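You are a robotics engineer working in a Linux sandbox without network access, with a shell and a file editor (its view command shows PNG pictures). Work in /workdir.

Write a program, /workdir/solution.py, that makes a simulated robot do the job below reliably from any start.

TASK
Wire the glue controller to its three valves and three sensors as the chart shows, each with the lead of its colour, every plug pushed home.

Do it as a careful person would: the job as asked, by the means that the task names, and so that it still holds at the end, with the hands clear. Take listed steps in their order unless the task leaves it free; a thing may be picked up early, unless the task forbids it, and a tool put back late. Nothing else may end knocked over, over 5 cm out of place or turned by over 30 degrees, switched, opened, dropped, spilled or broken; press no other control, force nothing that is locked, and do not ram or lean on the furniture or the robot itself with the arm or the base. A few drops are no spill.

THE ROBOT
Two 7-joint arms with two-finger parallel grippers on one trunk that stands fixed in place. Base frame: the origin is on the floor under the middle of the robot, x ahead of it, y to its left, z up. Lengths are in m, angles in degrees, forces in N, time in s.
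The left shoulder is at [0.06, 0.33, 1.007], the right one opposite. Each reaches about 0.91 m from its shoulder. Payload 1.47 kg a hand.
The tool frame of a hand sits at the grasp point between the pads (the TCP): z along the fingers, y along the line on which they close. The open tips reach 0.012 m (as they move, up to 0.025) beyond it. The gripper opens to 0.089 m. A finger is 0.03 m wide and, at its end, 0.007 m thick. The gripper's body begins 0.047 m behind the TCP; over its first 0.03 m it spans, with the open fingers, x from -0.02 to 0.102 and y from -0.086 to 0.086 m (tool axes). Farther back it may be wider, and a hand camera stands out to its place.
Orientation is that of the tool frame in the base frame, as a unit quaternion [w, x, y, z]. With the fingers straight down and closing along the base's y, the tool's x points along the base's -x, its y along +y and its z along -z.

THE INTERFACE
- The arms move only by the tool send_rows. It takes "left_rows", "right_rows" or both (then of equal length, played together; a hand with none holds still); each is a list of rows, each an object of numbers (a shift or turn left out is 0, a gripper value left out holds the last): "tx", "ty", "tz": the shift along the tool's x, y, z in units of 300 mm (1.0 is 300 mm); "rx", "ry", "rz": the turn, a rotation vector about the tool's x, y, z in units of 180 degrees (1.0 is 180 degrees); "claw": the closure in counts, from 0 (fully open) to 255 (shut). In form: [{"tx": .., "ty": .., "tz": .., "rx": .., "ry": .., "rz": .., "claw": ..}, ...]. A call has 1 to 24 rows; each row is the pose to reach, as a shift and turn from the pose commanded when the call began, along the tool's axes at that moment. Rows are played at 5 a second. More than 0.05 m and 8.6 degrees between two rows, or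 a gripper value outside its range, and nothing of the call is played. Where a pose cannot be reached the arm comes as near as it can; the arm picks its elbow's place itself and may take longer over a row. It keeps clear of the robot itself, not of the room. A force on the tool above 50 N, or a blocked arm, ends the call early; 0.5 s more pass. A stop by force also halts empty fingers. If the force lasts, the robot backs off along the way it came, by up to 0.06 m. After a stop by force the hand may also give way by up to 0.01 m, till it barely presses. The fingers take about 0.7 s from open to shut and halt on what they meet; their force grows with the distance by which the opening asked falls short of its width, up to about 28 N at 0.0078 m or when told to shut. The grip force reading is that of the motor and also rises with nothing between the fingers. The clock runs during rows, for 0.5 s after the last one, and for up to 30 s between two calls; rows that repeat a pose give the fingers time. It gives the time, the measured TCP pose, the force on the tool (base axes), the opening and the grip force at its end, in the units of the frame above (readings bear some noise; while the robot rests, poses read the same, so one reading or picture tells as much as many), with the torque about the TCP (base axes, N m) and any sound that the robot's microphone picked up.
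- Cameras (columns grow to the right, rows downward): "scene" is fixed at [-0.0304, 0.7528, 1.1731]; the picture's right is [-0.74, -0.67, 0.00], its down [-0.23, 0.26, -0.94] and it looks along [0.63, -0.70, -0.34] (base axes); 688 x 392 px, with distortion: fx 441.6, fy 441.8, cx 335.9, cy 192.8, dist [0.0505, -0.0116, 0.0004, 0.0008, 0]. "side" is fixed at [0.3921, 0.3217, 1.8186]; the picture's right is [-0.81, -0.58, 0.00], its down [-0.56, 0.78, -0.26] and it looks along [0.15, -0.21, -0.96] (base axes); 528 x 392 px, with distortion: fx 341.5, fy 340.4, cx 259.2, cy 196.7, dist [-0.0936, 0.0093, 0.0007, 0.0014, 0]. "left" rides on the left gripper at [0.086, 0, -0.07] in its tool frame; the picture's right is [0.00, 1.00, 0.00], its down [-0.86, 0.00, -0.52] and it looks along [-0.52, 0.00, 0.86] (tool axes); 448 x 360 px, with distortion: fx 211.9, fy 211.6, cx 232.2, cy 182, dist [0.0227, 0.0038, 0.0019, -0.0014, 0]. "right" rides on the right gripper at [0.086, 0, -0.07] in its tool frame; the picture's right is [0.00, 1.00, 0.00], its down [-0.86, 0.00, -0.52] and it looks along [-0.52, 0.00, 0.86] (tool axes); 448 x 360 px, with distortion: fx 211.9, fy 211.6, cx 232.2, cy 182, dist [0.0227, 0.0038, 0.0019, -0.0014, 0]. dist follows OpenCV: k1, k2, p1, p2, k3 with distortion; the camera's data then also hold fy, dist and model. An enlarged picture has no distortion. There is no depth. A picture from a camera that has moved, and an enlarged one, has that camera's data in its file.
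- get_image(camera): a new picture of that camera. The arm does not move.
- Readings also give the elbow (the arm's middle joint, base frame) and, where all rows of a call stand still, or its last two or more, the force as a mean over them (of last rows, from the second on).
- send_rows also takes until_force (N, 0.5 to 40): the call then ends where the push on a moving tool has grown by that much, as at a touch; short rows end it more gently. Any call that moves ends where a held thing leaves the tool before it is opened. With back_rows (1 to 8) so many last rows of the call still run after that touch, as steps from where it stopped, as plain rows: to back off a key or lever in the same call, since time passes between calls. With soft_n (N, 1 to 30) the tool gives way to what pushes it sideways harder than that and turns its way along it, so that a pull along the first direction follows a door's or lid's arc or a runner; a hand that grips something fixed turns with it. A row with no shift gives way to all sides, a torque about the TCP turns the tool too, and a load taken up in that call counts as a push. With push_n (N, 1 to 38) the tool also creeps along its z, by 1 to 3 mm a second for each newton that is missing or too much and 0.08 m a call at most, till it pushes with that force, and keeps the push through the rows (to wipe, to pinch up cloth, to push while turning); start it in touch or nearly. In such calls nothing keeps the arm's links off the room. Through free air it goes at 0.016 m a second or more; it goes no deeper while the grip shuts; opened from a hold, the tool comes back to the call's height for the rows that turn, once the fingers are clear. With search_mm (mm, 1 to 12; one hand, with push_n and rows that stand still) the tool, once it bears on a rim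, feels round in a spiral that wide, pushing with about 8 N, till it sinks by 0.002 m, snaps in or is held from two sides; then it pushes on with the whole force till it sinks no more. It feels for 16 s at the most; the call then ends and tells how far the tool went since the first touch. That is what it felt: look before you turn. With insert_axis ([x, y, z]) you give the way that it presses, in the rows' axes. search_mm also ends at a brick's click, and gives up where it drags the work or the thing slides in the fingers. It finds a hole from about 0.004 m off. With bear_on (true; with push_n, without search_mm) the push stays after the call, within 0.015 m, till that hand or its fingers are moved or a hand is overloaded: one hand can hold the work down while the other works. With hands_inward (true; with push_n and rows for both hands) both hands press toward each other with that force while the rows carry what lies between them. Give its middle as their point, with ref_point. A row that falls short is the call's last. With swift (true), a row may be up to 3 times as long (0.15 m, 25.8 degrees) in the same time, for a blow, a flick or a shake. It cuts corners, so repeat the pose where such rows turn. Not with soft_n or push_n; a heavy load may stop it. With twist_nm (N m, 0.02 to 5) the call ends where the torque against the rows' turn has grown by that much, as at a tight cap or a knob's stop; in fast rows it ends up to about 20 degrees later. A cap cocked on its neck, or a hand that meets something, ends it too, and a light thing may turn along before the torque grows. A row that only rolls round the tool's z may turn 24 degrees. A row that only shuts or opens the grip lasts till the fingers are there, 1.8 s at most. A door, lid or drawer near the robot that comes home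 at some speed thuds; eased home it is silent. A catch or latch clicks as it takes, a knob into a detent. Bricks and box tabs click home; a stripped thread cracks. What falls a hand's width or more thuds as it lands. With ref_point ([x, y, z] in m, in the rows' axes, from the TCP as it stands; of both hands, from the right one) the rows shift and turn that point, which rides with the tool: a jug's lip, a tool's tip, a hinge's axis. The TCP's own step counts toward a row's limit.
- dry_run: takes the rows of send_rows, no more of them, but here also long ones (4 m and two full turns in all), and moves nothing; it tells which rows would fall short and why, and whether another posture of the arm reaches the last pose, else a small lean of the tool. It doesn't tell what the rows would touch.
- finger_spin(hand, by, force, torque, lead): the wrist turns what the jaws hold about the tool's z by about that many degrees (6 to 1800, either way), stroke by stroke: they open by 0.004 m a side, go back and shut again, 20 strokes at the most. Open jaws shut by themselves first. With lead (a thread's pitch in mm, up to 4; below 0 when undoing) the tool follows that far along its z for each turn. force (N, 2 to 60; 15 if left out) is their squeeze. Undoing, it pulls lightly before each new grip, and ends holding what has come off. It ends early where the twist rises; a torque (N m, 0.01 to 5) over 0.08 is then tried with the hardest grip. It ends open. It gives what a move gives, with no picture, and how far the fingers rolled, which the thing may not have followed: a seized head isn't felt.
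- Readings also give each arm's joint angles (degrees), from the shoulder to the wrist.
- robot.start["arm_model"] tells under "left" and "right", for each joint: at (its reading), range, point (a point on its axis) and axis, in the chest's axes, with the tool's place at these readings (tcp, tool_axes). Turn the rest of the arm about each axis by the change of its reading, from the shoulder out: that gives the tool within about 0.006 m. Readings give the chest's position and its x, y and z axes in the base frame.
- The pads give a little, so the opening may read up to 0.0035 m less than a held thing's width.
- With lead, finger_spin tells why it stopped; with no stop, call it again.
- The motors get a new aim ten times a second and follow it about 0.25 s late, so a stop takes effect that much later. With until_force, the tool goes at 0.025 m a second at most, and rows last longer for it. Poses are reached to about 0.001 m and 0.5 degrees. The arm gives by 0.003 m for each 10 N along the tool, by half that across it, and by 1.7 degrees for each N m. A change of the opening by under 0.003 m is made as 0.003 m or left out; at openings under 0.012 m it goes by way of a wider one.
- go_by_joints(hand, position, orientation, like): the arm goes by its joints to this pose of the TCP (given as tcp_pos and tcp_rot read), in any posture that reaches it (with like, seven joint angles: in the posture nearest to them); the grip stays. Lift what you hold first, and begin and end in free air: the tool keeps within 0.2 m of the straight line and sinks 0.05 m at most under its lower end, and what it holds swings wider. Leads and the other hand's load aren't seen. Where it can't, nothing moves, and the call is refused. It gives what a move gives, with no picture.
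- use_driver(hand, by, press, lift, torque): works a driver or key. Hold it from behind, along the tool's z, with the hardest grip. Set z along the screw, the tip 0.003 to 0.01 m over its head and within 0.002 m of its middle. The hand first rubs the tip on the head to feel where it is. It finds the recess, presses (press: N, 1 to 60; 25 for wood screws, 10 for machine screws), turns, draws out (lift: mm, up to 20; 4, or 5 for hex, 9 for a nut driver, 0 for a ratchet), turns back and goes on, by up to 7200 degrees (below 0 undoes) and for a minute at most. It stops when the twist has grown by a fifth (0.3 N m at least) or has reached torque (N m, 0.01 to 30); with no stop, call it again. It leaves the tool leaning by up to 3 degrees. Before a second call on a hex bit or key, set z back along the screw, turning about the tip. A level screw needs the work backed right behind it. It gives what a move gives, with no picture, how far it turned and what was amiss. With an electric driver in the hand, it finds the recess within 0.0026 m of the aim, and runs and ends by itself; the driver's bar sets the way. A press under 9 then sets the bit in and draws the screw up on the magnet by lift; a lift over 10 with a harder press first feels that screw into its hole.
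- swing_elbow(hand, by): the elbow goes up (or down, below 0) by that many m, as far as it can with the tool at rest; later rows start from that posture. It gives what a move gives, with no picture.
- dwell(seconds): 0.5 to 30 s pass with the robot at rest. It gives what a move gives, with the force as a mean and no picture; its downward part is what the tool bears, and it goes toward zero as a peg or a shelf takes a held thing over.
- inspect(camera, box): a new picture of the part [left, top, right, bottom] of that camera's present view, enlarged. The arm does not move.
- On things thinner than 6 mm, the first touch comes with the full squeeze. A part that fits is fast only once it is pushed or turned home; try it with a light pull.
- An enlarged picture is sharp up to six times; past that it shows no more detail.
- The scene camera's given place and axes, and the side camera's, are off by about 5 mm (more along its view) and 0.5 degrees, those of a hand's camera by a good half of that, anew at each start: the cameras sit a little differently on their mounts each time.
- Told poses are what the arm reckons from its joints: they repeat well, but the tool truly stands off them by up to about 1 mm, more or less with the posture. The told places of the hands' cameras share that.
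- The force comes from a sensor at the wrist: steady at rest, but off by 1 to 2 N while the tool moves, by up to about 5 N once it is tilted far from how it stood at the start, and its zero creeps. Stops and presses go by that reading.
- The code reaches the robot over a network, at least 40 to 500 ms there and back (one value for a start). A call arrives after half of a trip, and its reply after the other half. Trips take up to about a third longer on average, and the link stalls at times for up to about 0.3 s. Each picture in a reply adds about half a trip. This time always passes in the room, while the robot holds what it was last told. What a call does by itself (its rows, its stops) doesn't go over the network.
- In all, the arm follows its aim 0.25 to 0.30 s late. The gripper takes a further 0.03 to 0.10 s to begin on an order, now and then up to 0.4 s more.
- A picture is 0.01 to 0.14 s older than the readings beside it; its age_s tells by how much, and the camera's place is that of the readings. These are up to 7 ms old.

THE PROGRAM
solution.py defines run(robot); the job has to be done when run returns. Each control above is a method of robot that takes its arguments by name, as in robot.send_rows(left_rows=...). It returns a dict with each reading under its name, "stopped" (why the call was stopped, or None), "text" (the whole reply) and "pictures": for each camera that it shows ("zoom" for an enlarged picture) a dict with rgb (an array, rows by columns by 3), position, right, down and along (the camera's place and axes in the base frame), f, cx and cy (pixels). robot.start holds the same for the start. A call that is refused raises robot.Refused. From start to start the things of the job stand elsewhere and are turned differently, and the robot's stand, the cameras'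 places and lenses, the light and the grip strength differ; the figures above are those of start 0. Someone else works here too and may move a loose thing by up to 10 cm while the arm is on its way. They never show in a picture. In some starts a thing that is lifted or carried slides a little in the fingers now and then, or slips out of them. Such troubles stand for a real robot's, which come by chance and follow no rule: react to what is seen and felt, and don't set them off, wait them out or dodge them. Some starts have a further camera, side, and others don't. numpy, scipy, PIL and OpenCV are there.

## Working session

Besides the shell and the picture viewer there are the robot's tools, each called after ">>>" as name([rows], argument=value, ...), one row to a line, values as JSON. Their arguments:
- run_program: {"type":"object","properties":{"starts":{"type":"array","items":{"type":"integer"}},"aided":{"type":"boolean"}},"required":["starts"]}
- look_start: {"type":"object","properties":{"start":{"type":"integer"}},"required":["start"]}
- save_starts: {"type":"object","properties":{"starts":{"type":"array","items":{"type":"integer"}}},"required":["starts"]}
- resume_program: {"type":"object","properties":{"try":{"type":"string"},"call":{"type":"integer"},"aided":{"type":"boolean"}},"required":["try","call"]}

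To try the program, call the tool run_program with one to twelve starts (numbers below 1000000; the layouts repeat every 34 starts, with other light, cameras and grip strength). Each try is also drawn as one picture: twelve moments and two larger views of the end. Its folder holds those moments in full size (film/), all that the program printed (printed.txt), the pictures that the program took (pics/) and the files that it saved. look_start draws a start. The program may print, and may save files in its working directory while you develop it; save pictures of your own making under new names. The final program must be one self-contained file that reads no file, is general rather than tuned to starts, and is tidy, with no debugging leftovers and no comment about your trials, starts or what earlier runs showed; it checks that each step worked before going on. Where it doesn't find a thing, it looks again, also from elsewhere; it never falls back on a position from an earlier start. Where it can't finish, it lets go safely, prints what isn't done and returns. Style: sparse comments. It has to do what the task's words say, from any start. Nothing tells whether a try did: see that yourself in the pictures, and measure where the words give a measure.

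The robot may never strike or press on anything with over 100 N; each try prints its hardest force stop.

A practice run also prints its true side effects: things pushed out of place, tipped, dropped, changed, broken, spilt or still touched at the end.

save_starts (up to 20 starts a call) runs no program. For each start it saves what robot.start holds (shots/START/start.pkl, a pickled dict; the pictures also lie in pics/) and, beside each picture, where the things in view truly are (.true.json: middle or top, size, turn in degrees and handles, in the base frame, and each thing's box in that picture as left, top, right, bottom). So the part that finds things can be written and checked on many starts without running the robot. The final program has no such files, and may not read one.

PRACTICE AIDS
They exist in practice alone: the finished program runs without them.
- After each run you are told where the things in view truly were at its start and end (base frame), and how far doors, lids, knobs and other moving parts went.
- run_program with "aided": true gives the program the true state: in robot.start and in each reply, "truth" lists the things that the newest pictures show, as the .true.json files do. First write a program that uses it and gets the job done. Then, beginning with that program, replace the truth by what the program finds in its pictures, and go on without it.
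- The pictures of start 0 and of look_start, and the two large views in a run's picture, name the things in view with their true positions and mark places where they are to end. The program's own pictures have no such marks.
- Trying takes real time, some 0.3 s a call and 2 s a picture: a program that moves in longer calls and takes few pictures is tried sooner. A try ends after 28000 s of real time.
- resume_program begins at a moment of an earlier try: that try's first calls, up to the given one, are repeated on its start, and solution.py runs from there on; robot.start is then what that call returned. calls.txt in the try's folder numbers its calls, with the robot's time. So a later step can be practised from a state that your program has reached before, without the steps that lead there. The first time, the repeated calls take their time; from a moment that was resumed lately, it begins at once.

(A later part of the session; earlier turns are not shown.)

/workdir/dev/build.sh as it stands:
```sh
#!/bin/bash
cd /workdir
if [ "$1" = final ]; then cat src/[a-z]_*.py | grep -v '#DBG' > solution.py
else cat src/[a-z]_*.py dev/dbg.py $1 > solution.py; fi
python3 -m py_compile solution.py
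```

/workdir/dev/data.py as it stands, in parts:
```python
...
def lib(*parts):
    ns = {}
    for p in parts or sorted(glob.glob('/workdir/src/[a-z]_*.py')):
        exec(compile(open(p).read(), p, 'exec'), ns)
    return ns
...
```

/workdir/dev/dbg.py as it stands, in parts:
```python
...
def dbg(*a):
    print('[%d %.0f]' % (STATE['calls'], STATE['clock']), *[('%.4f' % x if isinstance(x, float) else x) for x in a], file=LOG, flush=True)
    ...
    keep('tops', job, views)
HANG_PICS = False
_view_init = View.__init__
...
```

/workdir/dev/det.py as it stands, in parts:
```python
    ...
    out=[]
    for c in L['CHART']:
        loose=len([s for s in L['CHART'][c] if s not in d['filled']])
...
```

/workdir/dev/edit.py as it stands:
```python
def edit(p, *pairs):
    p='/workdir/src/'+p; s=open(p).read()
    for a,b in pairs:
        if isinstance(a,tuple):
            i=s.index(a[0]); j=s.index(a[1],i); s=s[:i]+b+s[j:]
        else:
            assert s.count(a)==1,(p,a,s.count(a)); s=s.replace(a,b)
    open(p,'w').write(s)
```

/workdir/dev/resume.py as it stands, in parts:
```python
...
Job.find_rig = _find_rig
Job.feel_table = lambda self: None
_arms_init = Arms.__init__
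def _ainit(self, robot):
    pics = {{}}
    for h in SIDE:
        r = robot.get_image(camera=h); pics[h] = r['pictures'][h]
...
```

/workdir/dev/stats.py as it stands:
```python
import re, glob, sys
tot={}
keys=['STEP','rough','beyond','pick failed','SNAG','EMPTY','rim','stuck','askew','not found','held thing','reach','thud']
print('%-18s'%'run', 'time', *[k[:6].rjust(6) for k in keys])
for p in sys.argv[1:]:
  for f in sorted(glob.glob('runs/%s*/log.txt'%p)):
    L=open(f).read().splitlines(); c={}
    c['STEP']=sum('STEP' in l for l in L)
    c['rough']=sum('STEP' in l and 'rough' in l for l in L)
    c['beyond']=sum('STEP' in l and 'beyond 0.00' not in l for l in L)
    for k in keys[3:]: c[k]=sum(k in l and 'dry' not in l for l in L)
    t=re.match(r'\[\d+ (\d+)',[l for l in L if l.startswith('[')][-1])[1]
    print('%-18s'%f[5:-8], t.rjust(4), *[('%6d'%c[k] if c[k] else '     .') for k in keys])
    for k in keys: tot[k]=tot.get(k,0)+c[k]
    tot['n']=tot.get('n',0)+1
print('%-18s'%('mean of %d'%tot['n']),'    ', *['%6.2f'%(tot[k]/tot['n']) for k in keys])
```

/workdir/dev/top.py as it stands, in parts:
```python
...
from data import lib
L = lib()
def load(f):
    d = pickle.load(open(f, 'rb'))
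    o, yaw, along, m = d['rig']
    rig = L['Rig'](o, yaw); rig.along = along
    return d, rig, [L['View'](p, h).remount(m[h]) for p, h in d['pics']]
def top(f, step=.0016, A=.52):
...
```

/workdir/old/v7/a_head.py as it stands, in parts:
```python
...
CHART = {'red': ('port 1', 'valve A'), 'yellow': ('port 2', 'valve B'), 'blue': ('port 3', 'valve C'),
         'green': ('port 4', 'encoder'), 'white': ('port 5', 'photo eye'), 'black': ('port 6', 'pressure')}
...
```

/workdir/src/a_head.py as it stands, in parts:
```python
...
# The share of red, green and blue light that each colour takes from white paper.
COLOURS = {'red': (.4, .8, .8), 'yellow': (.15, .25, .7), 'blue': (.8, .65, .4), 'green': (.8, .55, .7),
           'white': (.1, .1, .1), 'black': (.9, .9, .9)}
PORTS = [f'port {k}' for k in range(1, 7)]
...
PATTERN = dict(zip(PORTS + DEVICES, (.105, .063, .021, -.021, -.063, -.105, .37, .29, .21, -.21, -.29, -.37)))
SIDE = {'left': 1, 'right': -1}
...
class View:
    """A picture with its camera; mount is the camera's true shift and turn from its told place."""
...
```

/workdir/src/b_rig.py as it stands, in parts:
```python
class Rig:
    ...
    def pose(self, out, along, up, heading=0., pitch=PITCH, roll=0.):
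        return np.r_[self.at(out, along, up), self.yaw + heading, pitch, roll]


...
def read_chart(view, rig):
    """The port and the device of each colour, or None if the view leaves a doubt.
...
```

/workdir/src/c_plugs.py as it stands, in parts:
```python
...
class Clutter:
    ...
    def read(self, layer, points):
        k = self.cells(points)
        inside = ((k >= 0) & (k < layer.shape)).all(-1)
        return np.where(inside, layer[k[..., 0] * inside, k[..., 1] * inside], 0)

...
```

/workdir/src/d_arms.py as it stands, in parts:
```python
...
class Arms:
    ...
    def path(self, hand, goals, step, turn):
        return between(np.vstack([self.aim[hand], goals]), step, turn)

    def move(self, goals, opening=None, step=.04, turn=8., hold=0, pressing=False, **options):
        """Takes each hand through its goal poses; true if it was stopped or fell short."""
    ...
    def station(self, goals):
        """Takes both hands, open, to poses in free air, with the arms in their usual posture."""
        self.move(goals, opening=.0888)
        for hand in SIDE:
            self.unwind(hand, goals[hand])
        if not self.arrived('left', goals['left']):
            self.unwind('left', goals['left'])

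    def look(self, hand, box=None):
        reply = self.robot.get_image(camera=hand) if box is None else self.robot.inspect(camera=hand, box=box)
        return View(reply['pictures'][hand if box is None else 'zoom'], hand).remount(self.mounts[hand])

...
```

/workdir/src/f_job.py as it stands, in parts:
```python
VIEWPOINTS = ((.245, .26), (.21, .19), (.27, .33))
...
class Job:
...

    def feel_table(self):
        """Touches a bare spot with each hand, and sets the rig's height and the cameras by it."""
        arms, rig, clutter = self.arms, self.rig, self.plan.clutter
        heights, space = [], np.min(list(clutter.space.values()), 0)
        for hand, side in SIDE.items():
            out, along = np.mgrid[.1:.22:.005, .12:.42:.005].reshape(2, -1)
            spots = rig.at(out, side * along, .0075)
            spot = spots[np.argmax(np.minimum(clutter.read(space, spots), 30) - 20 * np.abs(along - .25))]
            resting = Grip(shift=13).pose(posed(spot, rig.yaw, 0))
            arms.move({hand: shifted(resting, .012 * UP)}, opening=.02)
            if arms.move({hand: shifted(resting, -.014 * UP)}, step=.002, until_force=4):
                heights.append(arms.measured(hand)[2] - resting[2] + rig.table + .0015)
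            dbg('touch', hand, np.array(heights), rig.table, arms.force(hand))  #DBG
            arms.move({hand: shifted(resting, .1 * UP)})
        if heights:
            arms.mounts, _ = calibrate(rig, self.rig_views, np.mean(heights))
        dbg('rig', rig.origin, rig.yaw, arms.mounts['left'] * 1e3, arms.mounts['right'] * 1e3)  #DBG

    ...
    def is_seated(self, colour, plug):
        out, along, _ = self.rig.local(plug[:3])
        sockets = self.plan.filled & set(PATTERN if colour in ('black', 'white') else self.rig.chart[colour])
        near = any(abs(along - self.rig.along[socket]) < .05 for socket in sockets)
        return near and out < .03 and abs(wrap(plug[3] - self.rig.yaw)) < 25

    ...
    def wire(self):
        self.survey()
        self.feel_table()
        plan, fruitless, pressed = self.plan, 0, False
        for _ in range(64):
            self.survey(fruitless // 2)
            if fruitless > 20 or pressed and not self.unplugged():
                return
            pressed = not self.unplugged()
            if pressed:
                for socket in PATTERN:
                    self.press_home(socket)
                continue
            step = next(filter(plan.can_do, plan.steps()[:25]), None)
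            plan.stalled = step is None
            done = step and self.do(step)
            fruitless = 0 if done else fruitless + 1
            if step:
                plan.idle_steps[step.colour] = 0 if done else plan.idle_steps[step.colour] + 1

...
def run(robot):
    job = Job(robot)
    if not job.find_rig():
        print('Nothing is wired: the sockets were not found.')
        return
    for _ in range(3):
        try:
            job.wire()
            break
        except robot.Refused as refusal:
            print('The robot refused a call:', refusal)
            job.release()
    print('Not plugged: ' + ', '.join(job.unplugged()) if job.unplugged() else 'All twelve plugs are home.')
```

```bash
cd /workdir; python3 - <<'E'
import sys; sys.path.insert(0,'dev')
from edit import edit
edit('a_head.py', ("""COLOURS = {'red': (.4, .8, .8), 'yellow': (.15, .25, .7), 'blue': (.8, .65, .4), 'green': (.8, .55, .7),
           'white': (.1, .1, .1), 'black': (.9, .9, .9)}""", """COLOURS = {'red': (.35, .78, .8), 'yellow': (.1, .2, .7), 'blue': (.8, .63, .35), 'green': (.8, .52, .7),
           'white': (.06, .06, .06), 'black': (.9, .9, .9)}"""))
edit('f_job.py', ("""    def feel_table(self):""", """    def find_chart(self):
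        \"\"\"Reads the chart in the room's picture, or else from close by with the hands.\"\"\"
        arms, rig = self.arms, self.rig
        rig.chart = read_chart(View(arms.robot.start['pictures']['scene'], 'scene'), rig)
        for (out, along), hand in product(VIEWPOINTS, SIDE):
            if rig.chart is None:
                arms.station({h: rig.pose(out, side * along, .3, 0, 22) for h, side in SIDE.items()})
                arms.move({hand: rig.pose(.2, SIDE[hand] * along, .36, -20 * SIDE[hand], 80)})
                rig.chart = read_chart(arms.look(hand), rig)
        dbg('chart', rig.chart)  #DBG
        return rig.chart is not None

    def feel_table(self):"""),
("""        print('Nothing is wired: the sockets were not found.')
        return
""", """        print('Nothing is wired: the sockets were not found.')
        return
    if not job.find_chart():
        print('Nothing is wired: the chart could not be read.')
        return
"""),
("for socket in PATTERN:\n                    self.press_home", "for socket in sorted(PATTERN, key=PATTERN.get):\n                    self.press_home"))
E
sed -i 's/^HANG_PICS = False/HANG_PICS = False\nDEBUG = []/' dev/dbg.py
python3 - <<'E'
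import re
p='/workdir/dev/top.py'; s=open(p).read()
s=s.replace("rig.along = along\n","rig.along = along; rig.chart = CHART\n").replace("L = lib()\n","L = lib()\nCHART = {'red':('port 1','valve A'),'yellow':('port 2','valve B'),'blue':('port 3','valve C'),'green':('port 4','encoder'),'white':('port 5','photo eye'),'black':('port 6','pressure')}\n")
open(p,'w').write(s)
p='/workdir/dev/resume.py'; s=open(p).read()
s=s.replace("Job.feel_table = lambda self: None","Job.feel_table = lambda self: None\ndef _chart(self):\n    self.rig.chart = {{'red':('port 1','valve A'),'yellow':('port 2','valve B'),'blue':('port 3','valve C'),'green':('port 4','encoder'),'white':('port 5','photo eye'),'black':('port 6','pressure')}}\n    return True\nJob.find_chart = _chart")
open(p,'w').write(s)
p='/workdir/dev/det.py'; s=open(p).read()
s=s.replace("L['CHART']","rig.chart"); open(p,'w').write(s)
E
python3 dev/chart_test.py; cat dev/data.py | head -30
```

```text
64 cases; 62 right; 2 unread
(0.0, 'runs/028_start1/023_chart.pkl1', None, 0.46, np.float32(0.0))
(0.01, 'runs/028_start1/023_chart.pkl0', None, 0.28, np.float32(0.83))
(0.09, 'runs/027_start34', 'OK', 0.2, np.float32(0.85))
(0.15, 'runs/025_start32', 'OK', 0.12, np.float32(0.87))
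(0.16, 'runs/027_start74', 'OK', 0.08, np.float32(0.84))
(0.17, 'shots/20/start.pkl', 'OK', 0.1, np.float32(0.86))
(0.18, 'runs/020_start10', 'OK', 0.13, np.float32(0.89))
(0.19, 'runs/026_start41', 'OK', 0.16, np.float32(0.84))
[(0.01, 'runs/028_start1/023_chart.pkl0', None, 0.28, np.float32(0.83)), (0.0, 'runs/028_start1/023_chart.pkl1', None, 0.46, np.float32(0.0))] worst misfit 0.2
[[0.35 0.76 0.79]
 [0.08 0.19 0.66]
 [0.79 0.62 0.35]
 [0.77 0.51 0.69]
 [0.03 0.03 0.02]
 [0.89 0.89 0.89]] [0.06 0.07 0.06 0.04 0.05 0.01]
import sys, glob, pickle, os
import numpy as np
def lib(*parts):
    ns = {}
    for p in parts or sorted(glob.glob('/workdir/src/[a-z]_*.py')):
        exec(compile(open(p).read(), p, 'exec'), ns)
    return ns
def old_store(L, s):
    """runs/010 data in the survey's form"""
    import json, cv2
    f = f'/tmp/store010_{s}.pkl'
    if os.path.exists(f): return pickle.load(open(f, 'rb'))
    st = {}
    for n in 'rl0 rl1 rr0 rr1 ml0 ml1 mr0 mr1'.split():
        r = pickle.load(open(f'/workdir/runs/010_start{s}/{n}.pkl', 'rb'))
        st[n] = dict(pic=r['pictures']['zoom'], hand='left' if n[1] == 'l' else 'right', truth=r['truth'])
    for h in ('left', 'right'):
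        p = json.load(open(f'/workdir/runs/010_start{s}/pics/000_{h}.json')); p['rgb'] = cv2.imread(f'/workdir/runs/010_start{s}/pics/000_{h}.png')[..., ::-1].copy()
        st['s' + h[0]] = dict(pic=p, hand=h)
    V = {n: L['View'](d['pic'], d['hand']) for n, d in st.items()}
    rig = L['find_rig']([V[n] for n in V if n[0] == 'r'])
    m, seen = L['calibrate'](rig, [V[n] for n in V if n[0] in 'rs'])
    st['rig'] = (rig.origin, rig.yaw, rig.along, m)
    pickle.dump(st, open(f, 'wb'))
    return st
def stores(L):
    for s in (4, 6, 9, 13, 14, 17, 19, 20, 21, 22): yield s, old_store(L, s)
    for f in sorted(glob.glob('/workdir/runs/012*/store.pkl')): yield int(f.split('start')[1].split('/')[0]), pickle.load(open(f, 'rb'))
def unpack(L, st):
    o, yaw, along, m = st['rig']
```

View /workdir/start0/pics/000_scene.png

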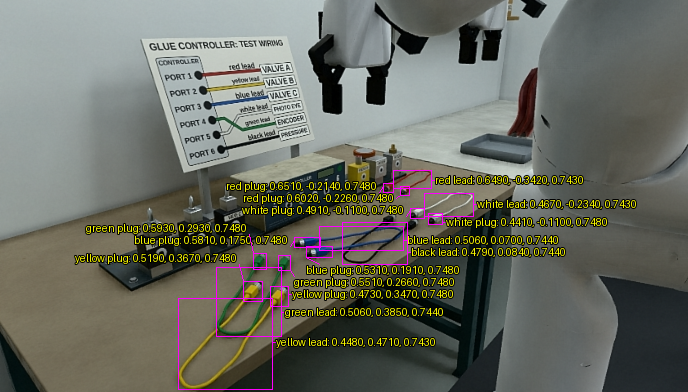

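```bash
cd /workdir; cat > /tmp/extra.py <<'E'
_rc = read_chart
def read_chart(view, rig):
    c = _rc(view, rig)
    print(view.hand, 'OK' if c and c['green'] == ('port 4', 'encoder') and c['red'] == ('port 1', 'valve A') else c, end='; ')
    return None
E
dev/build.sh /tmp/extra.py
```

```text
(no output)
```

>>> run_program(starts=[1,2,34], aided=true)

```text
start 1: the program ran to its end; ended at 80 s after 39 calls; force stops 0; side effects: none; picture: runs/029_start1/film.png
truly, at the start (base frame, m): red lead middle [0.528, -0.344, 0.743]; red plug middle [0.455, -0.241, 0.748], turned -64.0 degrees; red plug middle [0.501, -0.22, 0.748], turned -61.0 degrees; yellow lead middle [0.377, 0.334, 0.743]; yellow plug middle [0.35, 0.21, 0.748], turned -96.0 degrees; yellow plug middle [0.4, 0.21, 0.748], turned -94.0 degrees; blue lead middle [0.544, -0.108, 0.743]; blue plug middle [0.496, 0.007, 0.748], turned -76.0 degrees; blue plug middle [0.545, 0.02, 0.748], turned -73.0 degrees; white lead middle [0.374, -0.4, 0.743]; white plug middle [0.359, -0.275, 0.748], turned -89.0 degrees; white plug middle [0.408, -0.279, 0.748], turned -93.0 degrees; green lead middle [0.551, 0.336, 0.743]; green plug middle [0.493, 0.234, 0.748], turned -116.0 degrees; green plug middle [0.535, 0.207, 0.748], turned -126.0 degrees; black lead middle [0.4, -0.068, 0.743]
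truly, at the end (base frame, m): red lead middle [0.528, -0.344, 0.743]; red plug middle [0.455, -0.241, 0.748], turned -64.0 degrees; red plug middle [0.501, -0.22, 0.748], turned -61.0 degrees; yellow lead middle [0.377, 0.334, 0.743]; yellow plug middle [0.35, 0.21, 0.748], turned -96.0 degrees; yellow plug middle [0.4, 0.21, 0.748], turned -94.0 degrees; blue lead middle [0.544, -0.108, 0.743]; blue plug middle [0.496, 0.007, 0.748], turned -76.0 degrees; blue plug middle [0.545, 0.02, 0.748], turned -73.0 degrees; white lead middle [0.374, -0.4, 0.743]; white plug middle [0.359, -0.275, 0.748], turned -89.0 degrees; white plug middle [0.408, -0.279, 0.748], turned -93.0 degrees; green lead middle [0.551, 0.336, 0.743]; green plug middle [0.493, 0.234, 0.748], turned -116.0 degrees; green plug middle [0.535, 0.207, 0.748], turned -126.0 degrees; black lead middle [0.4, -0.068, 0.743]
scene OK; left OK; right OK; left OK; right OK; left OK; right OK; Nothing is wired: the chart could not be read.

start 2: the program ran to its end; ended at 55 s after 34 calls; force stops 0; side effects: none; picture: runs/029_start2/film.png
truly, at the start (base frame, m): red lead middle [0.555, -0.308, 0.743]; red plug middle [0.52, -0.187, 0.748], turned -84.0 degrees; red plug middle [0.57, -0.183, 0.748], turned -80.0 degrees; yellow lead middle [0.426, 0.394, 0.743]; yellow plug middle [0.409, 0.269, 0.748], turned -92.0 degrees; yellow plug middle [0.459, 0.272, 0.748], turned -92.0 degrees; blue lead middle [0.495, -0.046, 0.743]; blue plug middle [0.488, 0.08, 0.748], turned -97.0 degrees; blue plug middle [0.538, 0.073, 0.748], turned -94.0 degrees; white lead middle [0.385, -0.275, 0.743]; white plug middle [0.393, -0.149, 0.748], turned -102.0 degrees; white plug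 middle [0.441, -0.162, 0.748], turned -103.0 degrees; green lead middle [0.492, 0.284, 0.743]; green plug middle [0.507, 0.155, 0.748], turned -51.0 degrees; green plug middle [0.548, 0.184, 0.748], turned -64.0 degrees; black lead middle [0.4, 0.081, 0.743]
truly, at the end (base frame, m): red lead middle [0.555, -0.308, 0.743]; red plug middle [0.52, -0.187, 0.748], turned -84.0 degrees; red plug middle [0.57, -0.183, 0.748], turned -80.0 degrees; yellow lead middle [0.426, 0.394, 0.743]; yellow plug middle [0.409, 0.269, 0.748], turned -92.0 degrees; yellow plug middle [0.459, 0.272, 0.748], turned -92.0 degrees; blue lead middle [0.495, -0.046, 0.743]; blue plug middle [0.488, 0.08, 0.748], turned -97.0 degrees; blue plug middle [0.538, 0.073, 0.748], turned -94.0 degrees; white lead middle [0.385, -0.275, 0.743]; white plug middle [0.393, -0.149, 0.748], turned -102.0 degrees; white plug middle [0.441, -0.162, 0.748], turned -103.0 degrees; green lead middle [0.492, 0.284, 0.743]; green plug middle [0.507, 0.155, 0.748], turned -51.0 degrees; green plug middle [0.548, 0.184, 0.748], turned -64.0 degrees; black lead middle [0.4, 0.081, 0.743]
scene OK; left OK; right OK; left OK; right OK; left OK; right OK; Nothing is wired: the chart could not be read.

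start 34: the program ran to its end; ended at 57 s after 38 calls; force stops 0; side effects: none; picture: runs/029_start34/film.png
truly, at the start (base frame, m): red lead middle [0.649, -0.342, 0.743]; red plug middle [0.602, -0.226, 0.748], turned -74.0 degrees; red plug middle [0.651, -0.214, 0.748], turned -70.0 degrees; yellow lead middle [0.448, 0.471, 0.743]; yellow plug middle [0.473, 0.347, 0.748], turned -73.0 degrees; yellow plug middle [0.519, 0.367, 0.748], turned -70.0 degrees; blue lead middle [0.506, 0.07, 0.744]; blue plug middle [0.531, 0.191, 0.748], turned -85.0 degrees; blue plug middle [0.581, 0.175, 0.748], turned -114.0 degrees; white lead middle [0.467, -0.234, 0.743]; white plug middle [0.441, -0.11, 0.748], turned -84.0 degrees; white plug middle [0.491, -0.11, 0.748], turned -89.0 degrees; green lead middle [0.506, 0.385, 0.744]; green plug middle [0.551, 0.266, 0.748], turned -109.0 degrees; green plug middle [0.593, 0.293, 0.748], turned -138.0 degrees; black lead middle [0.479, 0.084, 0.744]
truly, at the end (base frame, m): red lead middle [0.649, -0.342, 0.743]; red plug middle [0.602, -0.226, 0.748], turned -74.0 degrees; red plug middle [0.651, -0.214, 0.748], turned -70.0 degrees; yellow lead middle [0.448, 0.471, 0.743]; yellow plug middle [0.473, 0.347, 0.748], turned -73.0 degrees; yellow plug middle [0.519, 0.367, 0.748], turned -70.0 degrees; blue lead middle [0.506, 0.07, 0.744]; blue plug middle [0.531, 0.191, 0.748], turned -85.0 degrees; blue plug middle [0.581, 0.175, 0.748], turned -114.0 degrees; white lead middle [0.467, -0.234, 0.743]; white plug middle [0.441, -0.11, 0.748], turned -84.0 degrees; white plug middle [0.491, -0.11, 0.748], turned -89.0 degrees; green lead middle [0.506, 0.385, 0.744]; green plug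 middle [0.551, 0.266, 0.748], turned -109.0 degrees; green plug middle [0.593, 0.293, 0.748], turned -138.0 degrees; black lead middle [0.479, 0.084, 0.744]
scene OK; left OK; right OK; left OK; right OK; left OK; right OK; Nothing is wired: the chart could not be read.
```

```bash
cd /workdir; dev/build.sh; mkdir -p old/v8; cp src/*.py old/v8/; df -h /workdir | tail -1; du -sh runs
```

```text
/dev/vda        252G  8.0G   74G  10% /
6.4G	runs
```

>>> run_program(starts=[35,36,43,46,47,48,49,50,51,52,57,58], aided=true)

```text
start 35: the program ran to its end; ended at 1037 s after 609 calls; force stops 0; side effects: none; picture: runs/030_start35/film.png
truly, at the start (base frame, m): red lead middle [0.528, -0.344, 0.743]; red plug middle [0.455, -0.241, 0.748], turned -64.0 degrees; red plug middle [0.501, -0.22, 0.748], turned -61.0 degrees; yellow lead middle [0.377, 0.334, 0.743]; yellow plug middle [0.35, 0.21, 0.748], turned -96.0 degrees; yellow plug middle [0.4, 0.21, 0.748], turned -94.0 degrees; blue lead middle [0.544, -0.108, 0.743]; blue plug middle [0.496, 0.007, 0.748], turned -76.0 degrees; blue plug middle [0.545, 0.02, 0.748], turned -73.0 degrees; white lead middle [0.374, -0.4, 0.743]; white plug middle [0.359, -0.275, 0.748], turned -89.0 degrees; white plug middle [0.408, -0.279, 0.748], turned -93.0 degrees; green lead middle [0.551, 0.336, 0.743]; green plug middle [0.493, 0.234, 0.748], turned -116.0 degrees; green plug middle [0.535, 0.207, 0.748], turned -126.0 degrees; black lead middle [0.4, -0.068, 0.743]
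truly, at the end (base frame, m): red lead middle [0.479, 0.204, 0.774]; red plug middle [0.565, 0.075, 0.792], turned 125.0 degrees; red plug middle [0.565, 0.34, 0.792], turned -36.0 degrees; yellow lead middle [0.458, 0.151, 0.77]; yellow plug middle [0.565, 0.033, 0.792], turned -43.0 degrees; yellow plug middle [0.565, 0.26, 0.792], turned -31.0 degrees; blue lead middle [0.453, 0.09, 0.765]; blue plug middle [0.565, 0.18, 0.793], turned 159.0 degrees; blue plug middle [0.565, -0.009, 0.792], turned -116.0 degrees; white lead middle [0.45, -0.173, 0.772]; white plug middle [0.565, -0.24, 0.792], turned 74.0 degrees; white plug middle [0.565, -0.093, 0.793], turned 137.0 degrees; green lead middle [0.47, -0.193, 0.766]; green plug middle [0.565, -0.32, 0.793], turned 90.0 degrees; green plug middle [0.565, -0.051, 0.792], turned 12.0 degrees; black lead middle [0.49, -0.267, 0.77]
All twelve plugs are home.

start 36: the program ran to its end; ended at 963 s after 565 calls; force stops 0; side effects: none; picture: runs/030_start36/film.png
truly, at the start (base frame, m): red lead middle [0.555, -0.308, 0.743]; red plug middle [0.52, -0.187, 0.748], turned -84.0 degrees; red plug middle [0.57, -0.182, 0.748], turned -80.0 degrees; yellow lead middle [0.426, 0.394, 0.743]; yellow plug middle [0.409, 0.269, 0.748], turned -92.0 degrees; yellow plug middle [0.459, 0.272, 0.748], turned -92.0 degrees; blue lead middle [0.495, -0.046, 0.743]; blue plug middle [0.488, 0.08, 0.748], turned -97.0 degrees; blue plug middle [0.538, 0.073, 0.748], turned -94.0 degrees; white lead middle [0.385, -0.275, 0.743]; white plug middle [0.393, -0.149, 0.748], turned -102.0 degrees; white plug middle [0.441, -0.162, 0.748], turned -103.0 degrees; green lead middle [0.492, 0.284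, 0.743]; green plug middle [0.507, 0.155, 0.748], turned -51.0 degrees; green plug middle [0.548, 0.184, 0.748], turned -64.0 degrees; black lead middle [0.4, 0.081, 0.743]
truly, at the end (base frame, m): red lead middle [0.553, 0.31, 0.78]; red plug middle [0.615, 0.175, 0.793], turned -150.0 degrees; red plug middle [0.615, 0.44, 0.792], turned -100.0 degrees; yellow lead middle [0.509, 0.251, 0.787]; yellow plug middle [0.615, 0.36, 0.793], turned -153.0 degrees; yellow plug middle [0.615, 0.133, 0.792], turned -1.0 degrees; blue lead middle [0.52, 0.186, 0.778]; blue plug middle [0.615, 0.28, 0.792], turned 149.0 degrees; blue plug middle [0.615, 0.091, 0.792], turned 90.0 degrees; white lead middle [0.504, -0.072, 0.775]; white plug middle [0.615, -0.14, 0.792], turned -89.0 degrees; white plug middle [0.615, 0.007, 0.792], turned -135.0 degrees; green lead middle [0.522, -0.088, 0.762]; green plug middle [0.615, 0.049, 0.792], turned 128.0 degrees; green plug middle [0.615, -0.22, 0.792], turned 69.0 degrees; black lead middle [0.521, -0.17, 0.773]
All twelve plugs are home.

start 43: the program ran to its end; ended at 1231 s after 699 calls; force stops 0; side effects: none; picture: runs/030_start43/film.png
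truly, at the start (base frame, m): red lead middle [0.598, -0.263, 0.745]; red plug middle [0.542, -0.158, 0.748], turned 123.0 degrees; red plug middle [0.586, -0.135, 0.748], turned -62.0 degrees; yellow lead middle [0.433, 0.422, 0.744]; yellow plug middle [0.416, 0.294, 0.748], turned -102.0 degrees; yellow plug middle [0.461, 0.302, 0.748], turned -94.0 degrees; blue lead middle [0.529, -0.066, 0.743]; blue plug middle [0.552, 0.04, 0.748], turned -101.0 degrees; blue plug middle [0.601, 0.034, 0.748], turned -116.0 degrees; white lead middle [0.494, -0.321, 0.743]; white plug middle [0.398, -0.239, 0.748], turned -47.0 degrees; white plug middle [0.437, -0.208, 0.748], turned -51.0 degrees; green lead middle [0.512, 0.384, 0.744]; green plug middle [0.546, 0.264, 0.748], turned -122.0 degrees; green plug middle [0.592, 0.284, 0.748], turned -172.0 degrees; black lead middle [0.436, -0.007, 0.743]
truly, at the end (base frame, m): red lead middle [0.52, 0.266, 0.767]; red plug middle [0.615, 0.39, 0.793], turned 90.0 degrees; red plug middle [0.615, 0.125, 0.792], turned 90.0 degrees; yellow lead middle [0.509, 0.202, 0.769]; yellow plug middle [0.615, 0.083, 0.793], turned -90.0 degrees; yellow plug middle [0.615, 0.31, 0.793], turned 50.0 degrees; blue lead middle [0.515, 0.152, 0.766]; blue plug middle [0.615, 0.23, 0.792], turned 163.0 degrees; blue plug middle [0.615, 0.041, 0.792], turned -176.0 degrees; white lead middle [0.509, -0.12, 0.773]; white plug middle [0.615, -0.19, 0.793], turned -145.0 degrees; white plug middle [0.615, -0.043, 0.793], turned -158.0 degrees; green lead middle [0.529, -0.136, 0.77]; green plug middle [0.615, -0.001, 0.793], turned 33.0 degrees; green plug middle [0.615, -0.27, 0.792], turned 32.0 degrees; black lead middle [0.524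, -0.218, 0.777]
All twelve plugs are home.

start 46: the program ran to its end; ended at 1082 s after 578 calls; force stops 0; side effects: none; picture: runs/030_start46/film.png
truly, at the start (base frame, m): red lead middle [0.535, -0.526, 0.743]; red plug middle [0.541, -0.399, 0.748], turned -103.0 degrees; red plug middle [0.59, -0.412, 0.748], turned -99.0 degrees; yellow lead middle [0.397, 0.185, 0.743]; yellow plug middle [0.41, 0.059, 0.748], turned -78.0 degrees; yellow plug middle [0.458, 0.074, 0.748], turned -76.0 degrees; blue lead middle [0.536, -0.25, 0.743]; blue plug middle [0.52, -0.124, 0.748], turned -93.0 degrees; blue plug middle [0.57, -0.128, 0.748], turned -90.0 degrees; white lead middle [0.358, -0.459, 0.742]; white plug middle [0.4, -0.339, 0.748], turned -80.0 degrees; white plug middle [0.443, -0.365, 0.748], turned -50.0 degrees; green lead middle [0.557, 0.121, 0.743]; green plug middle [0.532, -0.002, 0.748], turned -85.0 degrees; green plug middle [0.582, -0.003, 0.748], turned -89.0 degrees; black lead middle [0.366, 0.015, 0.742]
truly, at the end (base frame, m): red lead middle [0.52, 0.091, 0.791]; red plug middle [0.615, -0.025, 0.793], turned -132.0 degrees; red plug middle [0.615, 0.24, 0.792], turned 118.0 degrees; yellow lead middle [0.509, 0.042, 0.78]; yellow plug middle [0.615, 0.16, 0.792], turned 60.0 degrees; yellow plug middle [0.615, -0.067, 0.792], turned -95.0 degrees; blue lead middle [0.557, -0.028, 0.775]; blue plug middle [0.615, -0.109, 0.792], turned 52.0 degrees; blue plug middle [0.615, 0.08, 0.792], turned -128.0 degrees; white lead middle [0.512, -0.263, 0.766]; white plug middle [0.615, -0.34, 0.792], turned 87.0 degrees; white plug middle [0.615, -0.193, 0.792], turned -144.0 degrees; green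 lead middle [0.515, -0.278, 0.784]; green plug middle [0.615, -0.151, 0.793], turned 175.0 degrees; green plug middle [0.615, -0.42, 0.792], turned -90.0 degrees; black lead middle [0.536, -0.366, 0.775]
All twelve plugs are home.

start 47: the program ran to its end; ended at 1182 s after 582 calls; force stops 0; side effects: none; picture: runs/030_start47/film.png
truly, at the start (base frame, m): red lead middle [0.551, -0.374, 0.744]; red plug middle [0.575, -0.25, 0.748], turned -132.0 degrees; red plug middle [0.622, -0.269, 0.748], turned -156.0 degrees; yellow lead middle [0.429, 0.276, 0.743]; yellow plug middle [0.448, 0.151, 0.748], turned -81.0 degrees; yellow plug middle [0.494, 0.168, 0.748], turned -82.0 degrees; blue lead middle [0.647, -0.029, 0.743]; blue plug middle [0.584, 0.068, 0.748], turned -59.0 degrees; blue plug middle [0.623, 0.099, 0.748], turned -48.0 degrees; white lead middle [0.485, -0.366, 0.744]; white plug middle [0.473, -0.239, 0.748], turned -17.0 degrees; white plug middle [0.522, -0.247, 0.748], turned -118.0 degrees; green lead middle [0.592, 0.346, 0.743]; green plug middle [0.584, 0.22, 0.748], turned -77.0 degrees; green plug middle [0.634, 0.227, 0.748], turned -81.0 degrees; black lead middle [0.432, 0.095, 0.743]
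truly, at the end (base frame, m): red lead middle [0.578, 0.205, 0.776]; red plug middle [0.665, 0.075, 0.793], turned -177.0 degrees; red plug middle [0.665, 0.34, 0.792], turned -136.0 degrees; yellow lead middle [0.556, 0.153, 0.777]; yellow plug middle [0.665, 0.033, 0.793], turned 34.0 degrees; yellow plug middle [0.665, 0.26, 0.793], turned 24.0 degrees; blue lead middle [0.572, 0.082, 0.77]; blue plug middle [0.665, -0.009, 0.793], turned -173.0 degrees; blue plug middle [0.665, 0.18, 0.793], turned -173.0 degrees; white lead middle [0.552, -0.168, 0.772]; white plug middle [0.665, -0.24, 0.792], turned -90.0 degrees; white plug middle [0.665, -0.093, 0.792], turned -90.0 degrees; green lead middle [0.591, -0.187, 0.788]; green plug middle [0.665, -0.051, 0.793], turned -167.0 degrees; green plug middle [0.665, -0.32, 0.792], turned 90.0 degrees; black lead middle [0.569, -0.269, 0.779]
All twelve plugs are home.

start 48: the program ran to its end; ended at 1130 s after 575 calls; force stops 0; side effects: none; picture: runs/030_start48/film.png
truly, at the start (base frame, m): red lead middle [0.517, -0.459, 0.743]; red plug middle [0.545, -0.335, 0.748], turned -115.0 degrees; red plug middle [0.591, -0.357, 0.748], turned -117.0 degrees; yellow lead middle [0.496, 0.256, 0.743]; yellow plug middle [0.463, 0.135, 0.748], turned -99.0 degrees; yellow plug middle [0.513, 0.131, 0.748], turned -102.0 degrees; blue lead middle [0.643, -0.184, 0.743]; blue plug middle [0.605, -0.065, 0.748], turned -80.0 degrees; blue plug middle [0.655, -0.057, 0.748], turned -78.0 degrees; white lead middle [0.438, -0.449, 0.743]; white plug middle [0.427, -0.32, 0.748], turned -102.0 degrees; white plug middle [0.472, -0.332, 0.748], turned -97.0 degrees; green lead middle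 [0.546, 0.142, 0.743]; green plug middle [0.543, 0.012, 0.748], turned -43.0 degrees; green plug middle [0.587, 0.036, 0.748], turned -71.0 degrees; black lead middle [0.501, -0.026, 0.743]
truly, at the end (base frame, m): red lead middle [0.571, 0.156, 0.776]; red plug middle [0.665, 0.025, 0.792], turned 120.0 degrees; red plug middle [0.665, 0.29, 0.793], turned 170.0 degrees; yellow lead middle [0.565, 0.101, 0.772]; yellow plug middle [0.665, 0.21, 0.792], turned -90.0 degrees; yellow plug middle [0.665, -0.017, 0.792], turned 111.0 degrees; blue lead middle [0.57, 0.035, 0.771]; blue plug middle [0.665, -0.059, 0.792], turned 64.0 degrees; blue plug middle [0.665, 0.13, 0.792], turned -121.0 degrees; white lead middle [0.555, -0.221, 0.773]; white plug middle [0.665, -0.29, 0.792], turned -90.0 degrees; white plug middle [0.665, -0.143, 0.792], turned 128.0 degrees; green lead middle [0.583, -0.223, 0.764]; green plug middle [0.665, -0.101, 0.792], turned -154.0 degrees; green plug middle [0.665, -0.37, 0.792], turned -60.0 degrees; black lead middle [0.567, -0.321, 0.767]
All twelve plugs are home.

start 49: the program ran to its end; ended at 1045 s after 601 calls; force stops 0; side effects: none; picture: runs/030_start49/film.png
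truly, at the start (base frame, m): red lead middle [0.536, -0.373, 0.743]; red plug middle [0.523, -0.247, 0.748], turned -94.0 degrees; red plug middle [0.573, -0.252, 0.748], turned -90.0 degrees; yellow lead middle [0.419, 0.335, 0.743]; yellow plug middle [0.392, 0.212, 0.748], turned -96.0 degrees; yellow plug middle [0.442, 0.211, 0.748], turned 89.0 degrees; blue lead middle [0.471, -0.092, 0.743]; blue plug middle [0.53, 0.02, 0.748], turned -128.0 degrees; blue plug middle [0.569, -0.011, 0.748], turned -126.0 degrees; white lead middle [0.388, -0.35, 0.743]; white plug middle [0.4, -0.224, 0.748], turned -102.0 degrees; white plug middle [0.448, -0.239, 0.748], turned -106.0 degrees; green lead middle [0.511, 0.232, 0.743]; green plug middle [0.486, 0.108, 0.748], turned -78.0 degrees; green plug middle [0.536, 0.108, 0.748], turned -90.0 degrees; black lead middle [0.437, 0.108, 0.743]
truly, at the end (base frame, m): red lead middle [0.518, 0.204, 0.771]; red plug middle [0.615, 0.075, 0.793], turned -178.0 degrees; red plug middle [0.615, 0.34, 0.793], turned 177.0 degrees; yellow lead middle [0.518, 0.15, 0.779]; yellow plug middle [0.615, 0.26, 0.793], turned 20.0 degrees; yellow plug middle [0.615, 0.033, 0.792], turned -39.0 degrees; blue lead middle [0.503, 0.088, 0.765]; blue plug middle [0.615, 0.18, 0.792], turned -135.0 degrees; blue plug middle [0.615, -0.009, 0.793], turned -153.0 degrees; white lead middle [0.511, -0.164, 0.77]; white plug middle [0.615, -0.24, 0.793], turned -169.0 degrees; white plug middle [0.615, -0.093, 0.793], turned 163.0 degrees; green lead middle [0.544, -0.185, 0.775]; green plug middle [0.615, -0.32, 0.793], turned -90.0 degrees; green plug middle [0.615, -0.051, 0.792], turned -26.0 degrees; black lead middle [0.516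, -0.273, 0.778]
All twelve plugs are home.

start 50: the program ran to its end; ended at 994 s after 581 calls; force stops 0; side effects: none; picture: runs/030_start50/film.png
truly, at the start (base frame, m): red lead middle [0.572, -0.457, 0.743]; red plug middle [0.56, -0.331, 0.748], turned -94.0 degrees; red plug middle [0.61, -0.336, 0.748], turned -91.0 degrees; yellow lead middle [0.477, 0.287, 0.743]; yellow plug middle [0.464, 0.162, 0.748], turned -90.0 degrees; yellow plug middle [0.514, 0.166, 0.748], turned -88.0 degrees; blue lead middle [0.536, -0.088, 0.743]; blue plug middle [0.565, 0.037, 0.748], turned -121.0 degrees; blue plug middle [0.609, 0.012, 0.748], turned -118.0 degrees; white lead middle [0.495, -0.472, 0.743]; white plug middle [0.448, -0.354, 0.748], turned -74.0 degrees; white plug middle [0.497, -0.345, 0.748], turned -79.0 degrees; green lead middle [0.623, 0.276, 0.743]; green plug middle [0.597, 0.153, 0.748], turned -85.0 degrees; green plug middle [0.647, 0.152, 0.748], turned -89.0 degrees; black lead middle [0.445, 0.029, 0.743]
truly, at the end (base frame, m): red lead middle [0.576, 0.162, 0.781]; red plug middle [0.665, 0.025, 0.792], turned -173.0 degrees; red plug middle [0.665, 0.29, 0.792], turned 90.0 degrees; yellow lead middle [0.568, 0.098, 0.776]; yellow plug middle [0.665, 0.21, 0.792], turned -90.0 degrees; yellow plug middle [0.665, -0.017, 0.792], turned 135.0 degrees; blue lead middle [0.569, 0.037, 0.768]; blue plug middle [0.665, -0.059, 0.792], turned 125.0 degrees; blue plug middle [0.665, 0.13, 0.792], turned -33.0 degrees; white lead middle [0.561, -0.214, 0.767]; white plug middle [0.665, -0.29, 0.792], turned -136.0 degrees; white plug middle [0.665, -0.143, 0.793], turned -179.0 degrees; green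 lead middle [0.583, -0.237, 0.775]; green plug middle [0.665, -0.101, 0.792], turned 17.0 degrees; green plug middle [0.665, -0.37, 0.792], turned 96.0 degrees; black lead middle [0.566, -0.308, 0.767]
All twelve plugs are home.

start 51: the program ran to its end; ended at 1028 s after 588 calls; force stops 0; side effects: none; picture: runs/030_start51/film.png
truly, at the start (base frame, m): red lead middle [0.558, -0.441, 0.744]; red plug middle [0.567, -0.315, 0.748], turned 74.0 degrees; red plug middle [0.615, -0.327, 0.748], turned -10.0 degrees; yellow lead middle [0.527, 0.188, 0.744]; yellow plug middle [0.452, 0.084, 0.748], turned -68.0 degrees; yellow plug middle [0.498, 0.068, 0.748], turned -112.0 degrees; blue lead middle [0.587, -0.21, 0.743]; blue plug middle [0.571, -0.085, 0.748], turned -92.0 degrees; blue plug middle [0.621, -0.088, 0.748], turned -92.0 degrees; white lead middle [0.53, -0.507, 0.743]; white plug middle [0.467, -0.397, 0.748], turned -75.0 degrees; white plug middle [0.516, -0.382, 0.748], turned -35.0 degrees; green lead middle [0.565, 0.192, 0.745]; green plug middle [0.599, 0.068, 0.748], turned 29.0 degrees; green plug middle [0.645, 0.097, 0.748], turned -52.0 degrees; black lead middle [0.483, -0.062, 0.743]
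truly, at the end (base frame, m): red lead middle [0.566, 0.106, 0.767]; red plug middle [0.665, 0.24, 0.792], turned -90.0 degrees; red plug middle [0.665, -0.025, 0.792], turned 11.0 degrees; yellow lead middle [0.576, 0.022, 0.773]; yellow plug middle [0.665, 0.16, 0.792], turned 90.0 degrees; yellow plug middle [0.665, -0.067, 0.792], turned 137.0 degrees; blue lead middle [0.571, -0.011, 0.775]; blue plug middle [0.665, 0.08, 0.792], turned 90.0 degrees; blue plug middle [0.665, -0.109, 0.793], turned 7.0 degrees; white lead middle [0.559, -0.272, 0.78]; white plug middle [0.665, -0.193, 0.792], turned 108.0 degrees; white plug middle [0.665, -0.34, 0.792], turned 108.0 degrees; green lead middle [0.568, -0.283, 0.793]; green plug middle [0.665, -0.151, 0.792], turned 69.0 degrees; green plug middle [0.665, -0.42, 0.792], turned -90.0 degrees; black lead middle [0.583, -0.367, 0.774]
All twelve plugs are home.

start 52: the program ran to its end; ended at 950 s after 562 calls; force stops 0; side effects: none; picture: runs/030_start52/film.png
truly, at the start (base frame, m): red lead middle [0.511, -0.357, 0.743]; red plug middle [0.568, -0.243, 0.748], turned -121.0 degrees; red plug middle [0.607, -0.275, 0.748], turned -123.0 degrees; yellow lead middle [0.444, 0.355, 0.743]; yellow plug middle [0.434, 0.229, 0.748], turned -88.0 degrees; yellow plug middle [0.484, 0.235, 0.748], turned -86.0 degrees; blue lead middle [0.635, -0.016, 0.743]; blue plug middle [0.597, 0.105, 0.748], turned -83.0 degrees; blue plug middle [0.647, 0.11, 0.748], turned -80.0 degrees; white lead middle [0.45, -0.412, 0.744]; white plug middle [0.455, -0.285, 0.748], turned -44.0 degrees; white plug middle [0.504, -0.298, 0.748], turned -105.0 degrees; green lead middle [0.645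, 0.307, 0.743]; green plug middle [0.58, 0.207, 0.748], turned -118.0 degrees; green plug middle [0.622, 0.18, 0.748], turned -127.0 degrees; black lead middle [0.491, 0.014, 0.743]
truly, at the end (base frame, m): red lead middle [0.582, 0.209, 0.777]; red plug middle [0.665, 0.075, 0.792], turned -177.0 degrees; red plug middle [0.665, 0.34, 0.792], turned 90.0 degrees; yellow lead middle [0.565, 0.148, 0.769]; yellow plug middle [0.665, 0.26, 0.792], turned -176.0 degrees; yellow plug middle [0.665, 0.033, 0.793], turned 21.0 degrees; blue lead middle [0.552, 0.087, 0.768]; blue plug middle [0.665, 0.18, 0.792], turned -71.0 degrees; blue plug middle [0.665, -0.009, 0.793], turned 165.0 degrees; white lead middle [0.562, -0.166, 0.767]; white plug middle [0.665, -0.24, 0.792], turned 173.0 degrees; white plug middle [0.665, -0.093, 0.793], turned 157.0 degrees; green lead middle [0.572, -0.188, 0.777]; green plug middle [0.665, -0.051, 0.792], turned 46.0 degrees; green plug middle [0.665, -0.32, 0.792], turned 90.0 degrees; black lead middle [0.565, -0.266, 0.768]
All twelve plugs are home.

start 57: the program ran to its end; ended at 1186 s after 605 calls; force stops 0; side effects: none; picture: runs/030_start57/film.png
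truly, at the start (base frame, m): red lead middle [0.636, -0.337, 0.743]; red plug middle [0.562, -0.241, 0.748], turned -54.0 degrees; red plug middle [0.603, -0.212, 0.748], turned 74.0 degrees; yellow lead middle [0.493, 0.314, 0.743]; yellow plug middle [0.466, 0.191, 0.748], turned -96.0 degrees; yellow plug middle [0.516, 0.19, 0.748], turned -94.0 degrees; blue lead middle [0.618, -0.202, 0.744]; blue plug middle [0.583, -0.085, 0.748], turned -77.0 degrees; blue plug middle [0.632, -0.074, 0.748], turned -77.0 degrees; white lead middle [0.483, -0.321, 0.743]; white plug middle [0.438, -0.202, 0.748], turned -75.0 degrees; white plug middle [0.488, -0.194, 0.748], turned -80.0 degrees; green lead middle [0.637, 0.282, 0.743]; green plug middle [0.594, 0.163, 0.748], turned -94.0 degrees; green plug middle [0.643, 0.156, 0.748], turned -98.0 degrees; black lead middle [0.477, 0.072, 0.743]
truly, at the end (base frame, m): red lead middle [0.569, 0.204, 0.775]; red plug middle [0.665, 0.075, 0.792], turned -176.0 degrees; red plug middle [0.665, 0.34, 0.792], turned 90.0 degrees; yellow lead middle [0.579, 0.146, 0.769]; yellow plug middle [0.665, 0.26, 0.792], turned -57.0 degrees; yellow plug middle [0.665, 0.033, 0.792], turned -73.0 degrees; blue lead middle [0.57, 0.087, 0.775]; blue plug middle [0.665, -0.009, 0.792], turned 90.0 degrees; blue plug middle [0.665, 0.18, 0.792], turned 34.0 degrees; white lead middle [0.556, -0.173, 0.777]; white plug middle [0.665, -0.24, 0.793], turned -158.0 degrees; white plug middle [0.665, -0.093, 0.792], turned -151.0 degrees; green lead middle [0.587, -0.185, 0.773]; green plug middle [0.665, -0.051, 0.792], turned 160.0 degrees; green plug middle [0.665, -0.32, 0.792], turned 70.0 degrees; black lead middle [0.565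, -0.259, 0.772]
All twelve plugs are home.

start 58: the program ran to its end; ended at 1363 s after 687 calls; force stops 0; side effects: none; picture: runs/030_start58/film.png
truly, at the start (base frame, m): red lead middle [0.617, -0.398, 0.743]; red plug middle [0.546, -0.292, 0.748], turned -66.0 degrees; red plug middle [0.592, -0.273, 0.748], turned -62.0 degrees; yellow lead middle [0.492, 0.293, 0.744]; yellow plug middle [0.442, 0.176, 0.748], turned -4.0 degrees; yellow plug middle [0.491, 0.169, 0.748], turned -44.0 degrees; blue lead middle [0.609, -0.033, 0.743]; blue plug middle [0.535, 0.07, 0.748], turned -65.0 degrees; blue plug middle [0.581, 0.09, 0.748], turned -62.0 degrees; white lead middle [0.499, -0.315, 0.743]; white plug middle [0.485, -0.192, 0.748], turned -85.0 degrees; white plug middle [0.535, -0.192, 0.748], turned -88.0 degrees; green lead middle [0.535, 0.319, 0.744]; green plug middle [0.559, 0.186, 0.748], turned -69.0 degrees; green plug middle [0.603, 0.224, 0.748], turned -60.0 degrees; black lead middle [0.42, 0.059, 0.743]
truly, at the end (base frame, m): red lead middle [0.569, 0.203, 0.787]; red plug middle [0.665, 0.075, 0.792], turned -109.0 degrees; red plug middle [0.665, 0.34, 0.792], turned -60.0 degrees; yellow lead middle [0.576, 0.16, 0.772]; yellow plug middle [0.665, 0.033, 0.792], turned -129.0 degrees; yellow plug middle [0.665, 0.26, 0.793], turned -90.0 degrees; blue lead middle [0.552, 0.095, 0.771]; blue plug middle [0.665, 0.18, 0.792], turned 166.0 degrees; blue plug middle [0.665, -0.009, 0.792], turned 89.0 degrees; white lead middle [0.562, -0.165, 0.766]; white plug middle [0.665, -0.24, 0.792], turned 93.0 degrees; white plug middle [0.665, -0.093, 0.793], turned 165.0 degrees; green lead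 middle [0.565, -0.182, 0.772]; green plug middle [0.665, -0.32, 0.792], turned -93.0 degrees; green plug middle [0.665, -0.051, 0.793], turned 8.0 degrees; black lead middle [0.572, -0.27, 0.774]
All twelve plugs are home.
```

```bash
cd /workdir; python3 dev/stats.py 030
```

```text
run                time   STEP  rough beyond pick f   SNAG  EMPTY    rim  stuck  askew not fo held t  reach   thud
030_start35        1037     15      1      .      .      .      .      .      .      .      .      1      .      1
030_start36         962     12      .      .      .      .      .      .      .      .      .      .      .      .
030_start43        1230     22      5      3      .      .      .      .      .      .      1      .      .      .
030_start46        1080     13      1      .      .      .      .      .      .      .      .      .      .      .
030_start47        1180     13      .      .      .      .      .      .      .      .      .      .      .      .
030_start48        1128     13      .      .      .      .      .      .      .      .      .      .      .      .
030_start49        1044     15      .      .      .      .      .      .      .      .      .      .      .      .
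030_start50         993     14      1      1      .      .      .      .      .      .      .      .      .      .
030_start51        1027     14      2      2      1      .      .      .      .      .      .      .      .      .
030_start52         949     12      .      .      .      .      .      .      .      .      .      .      .      .
030_start57        1184     15      1      1      1      .      .      .      .      .      .      .      .      .
030_start58        1360     20      2      1      5      .      .      .      .      1      .      .      .      .
mean of 12               14.83   1.08   0.67   0.58   0.00   0.00   0.00   0.00   0.08   0.08   0.08   0.00   0.08
```

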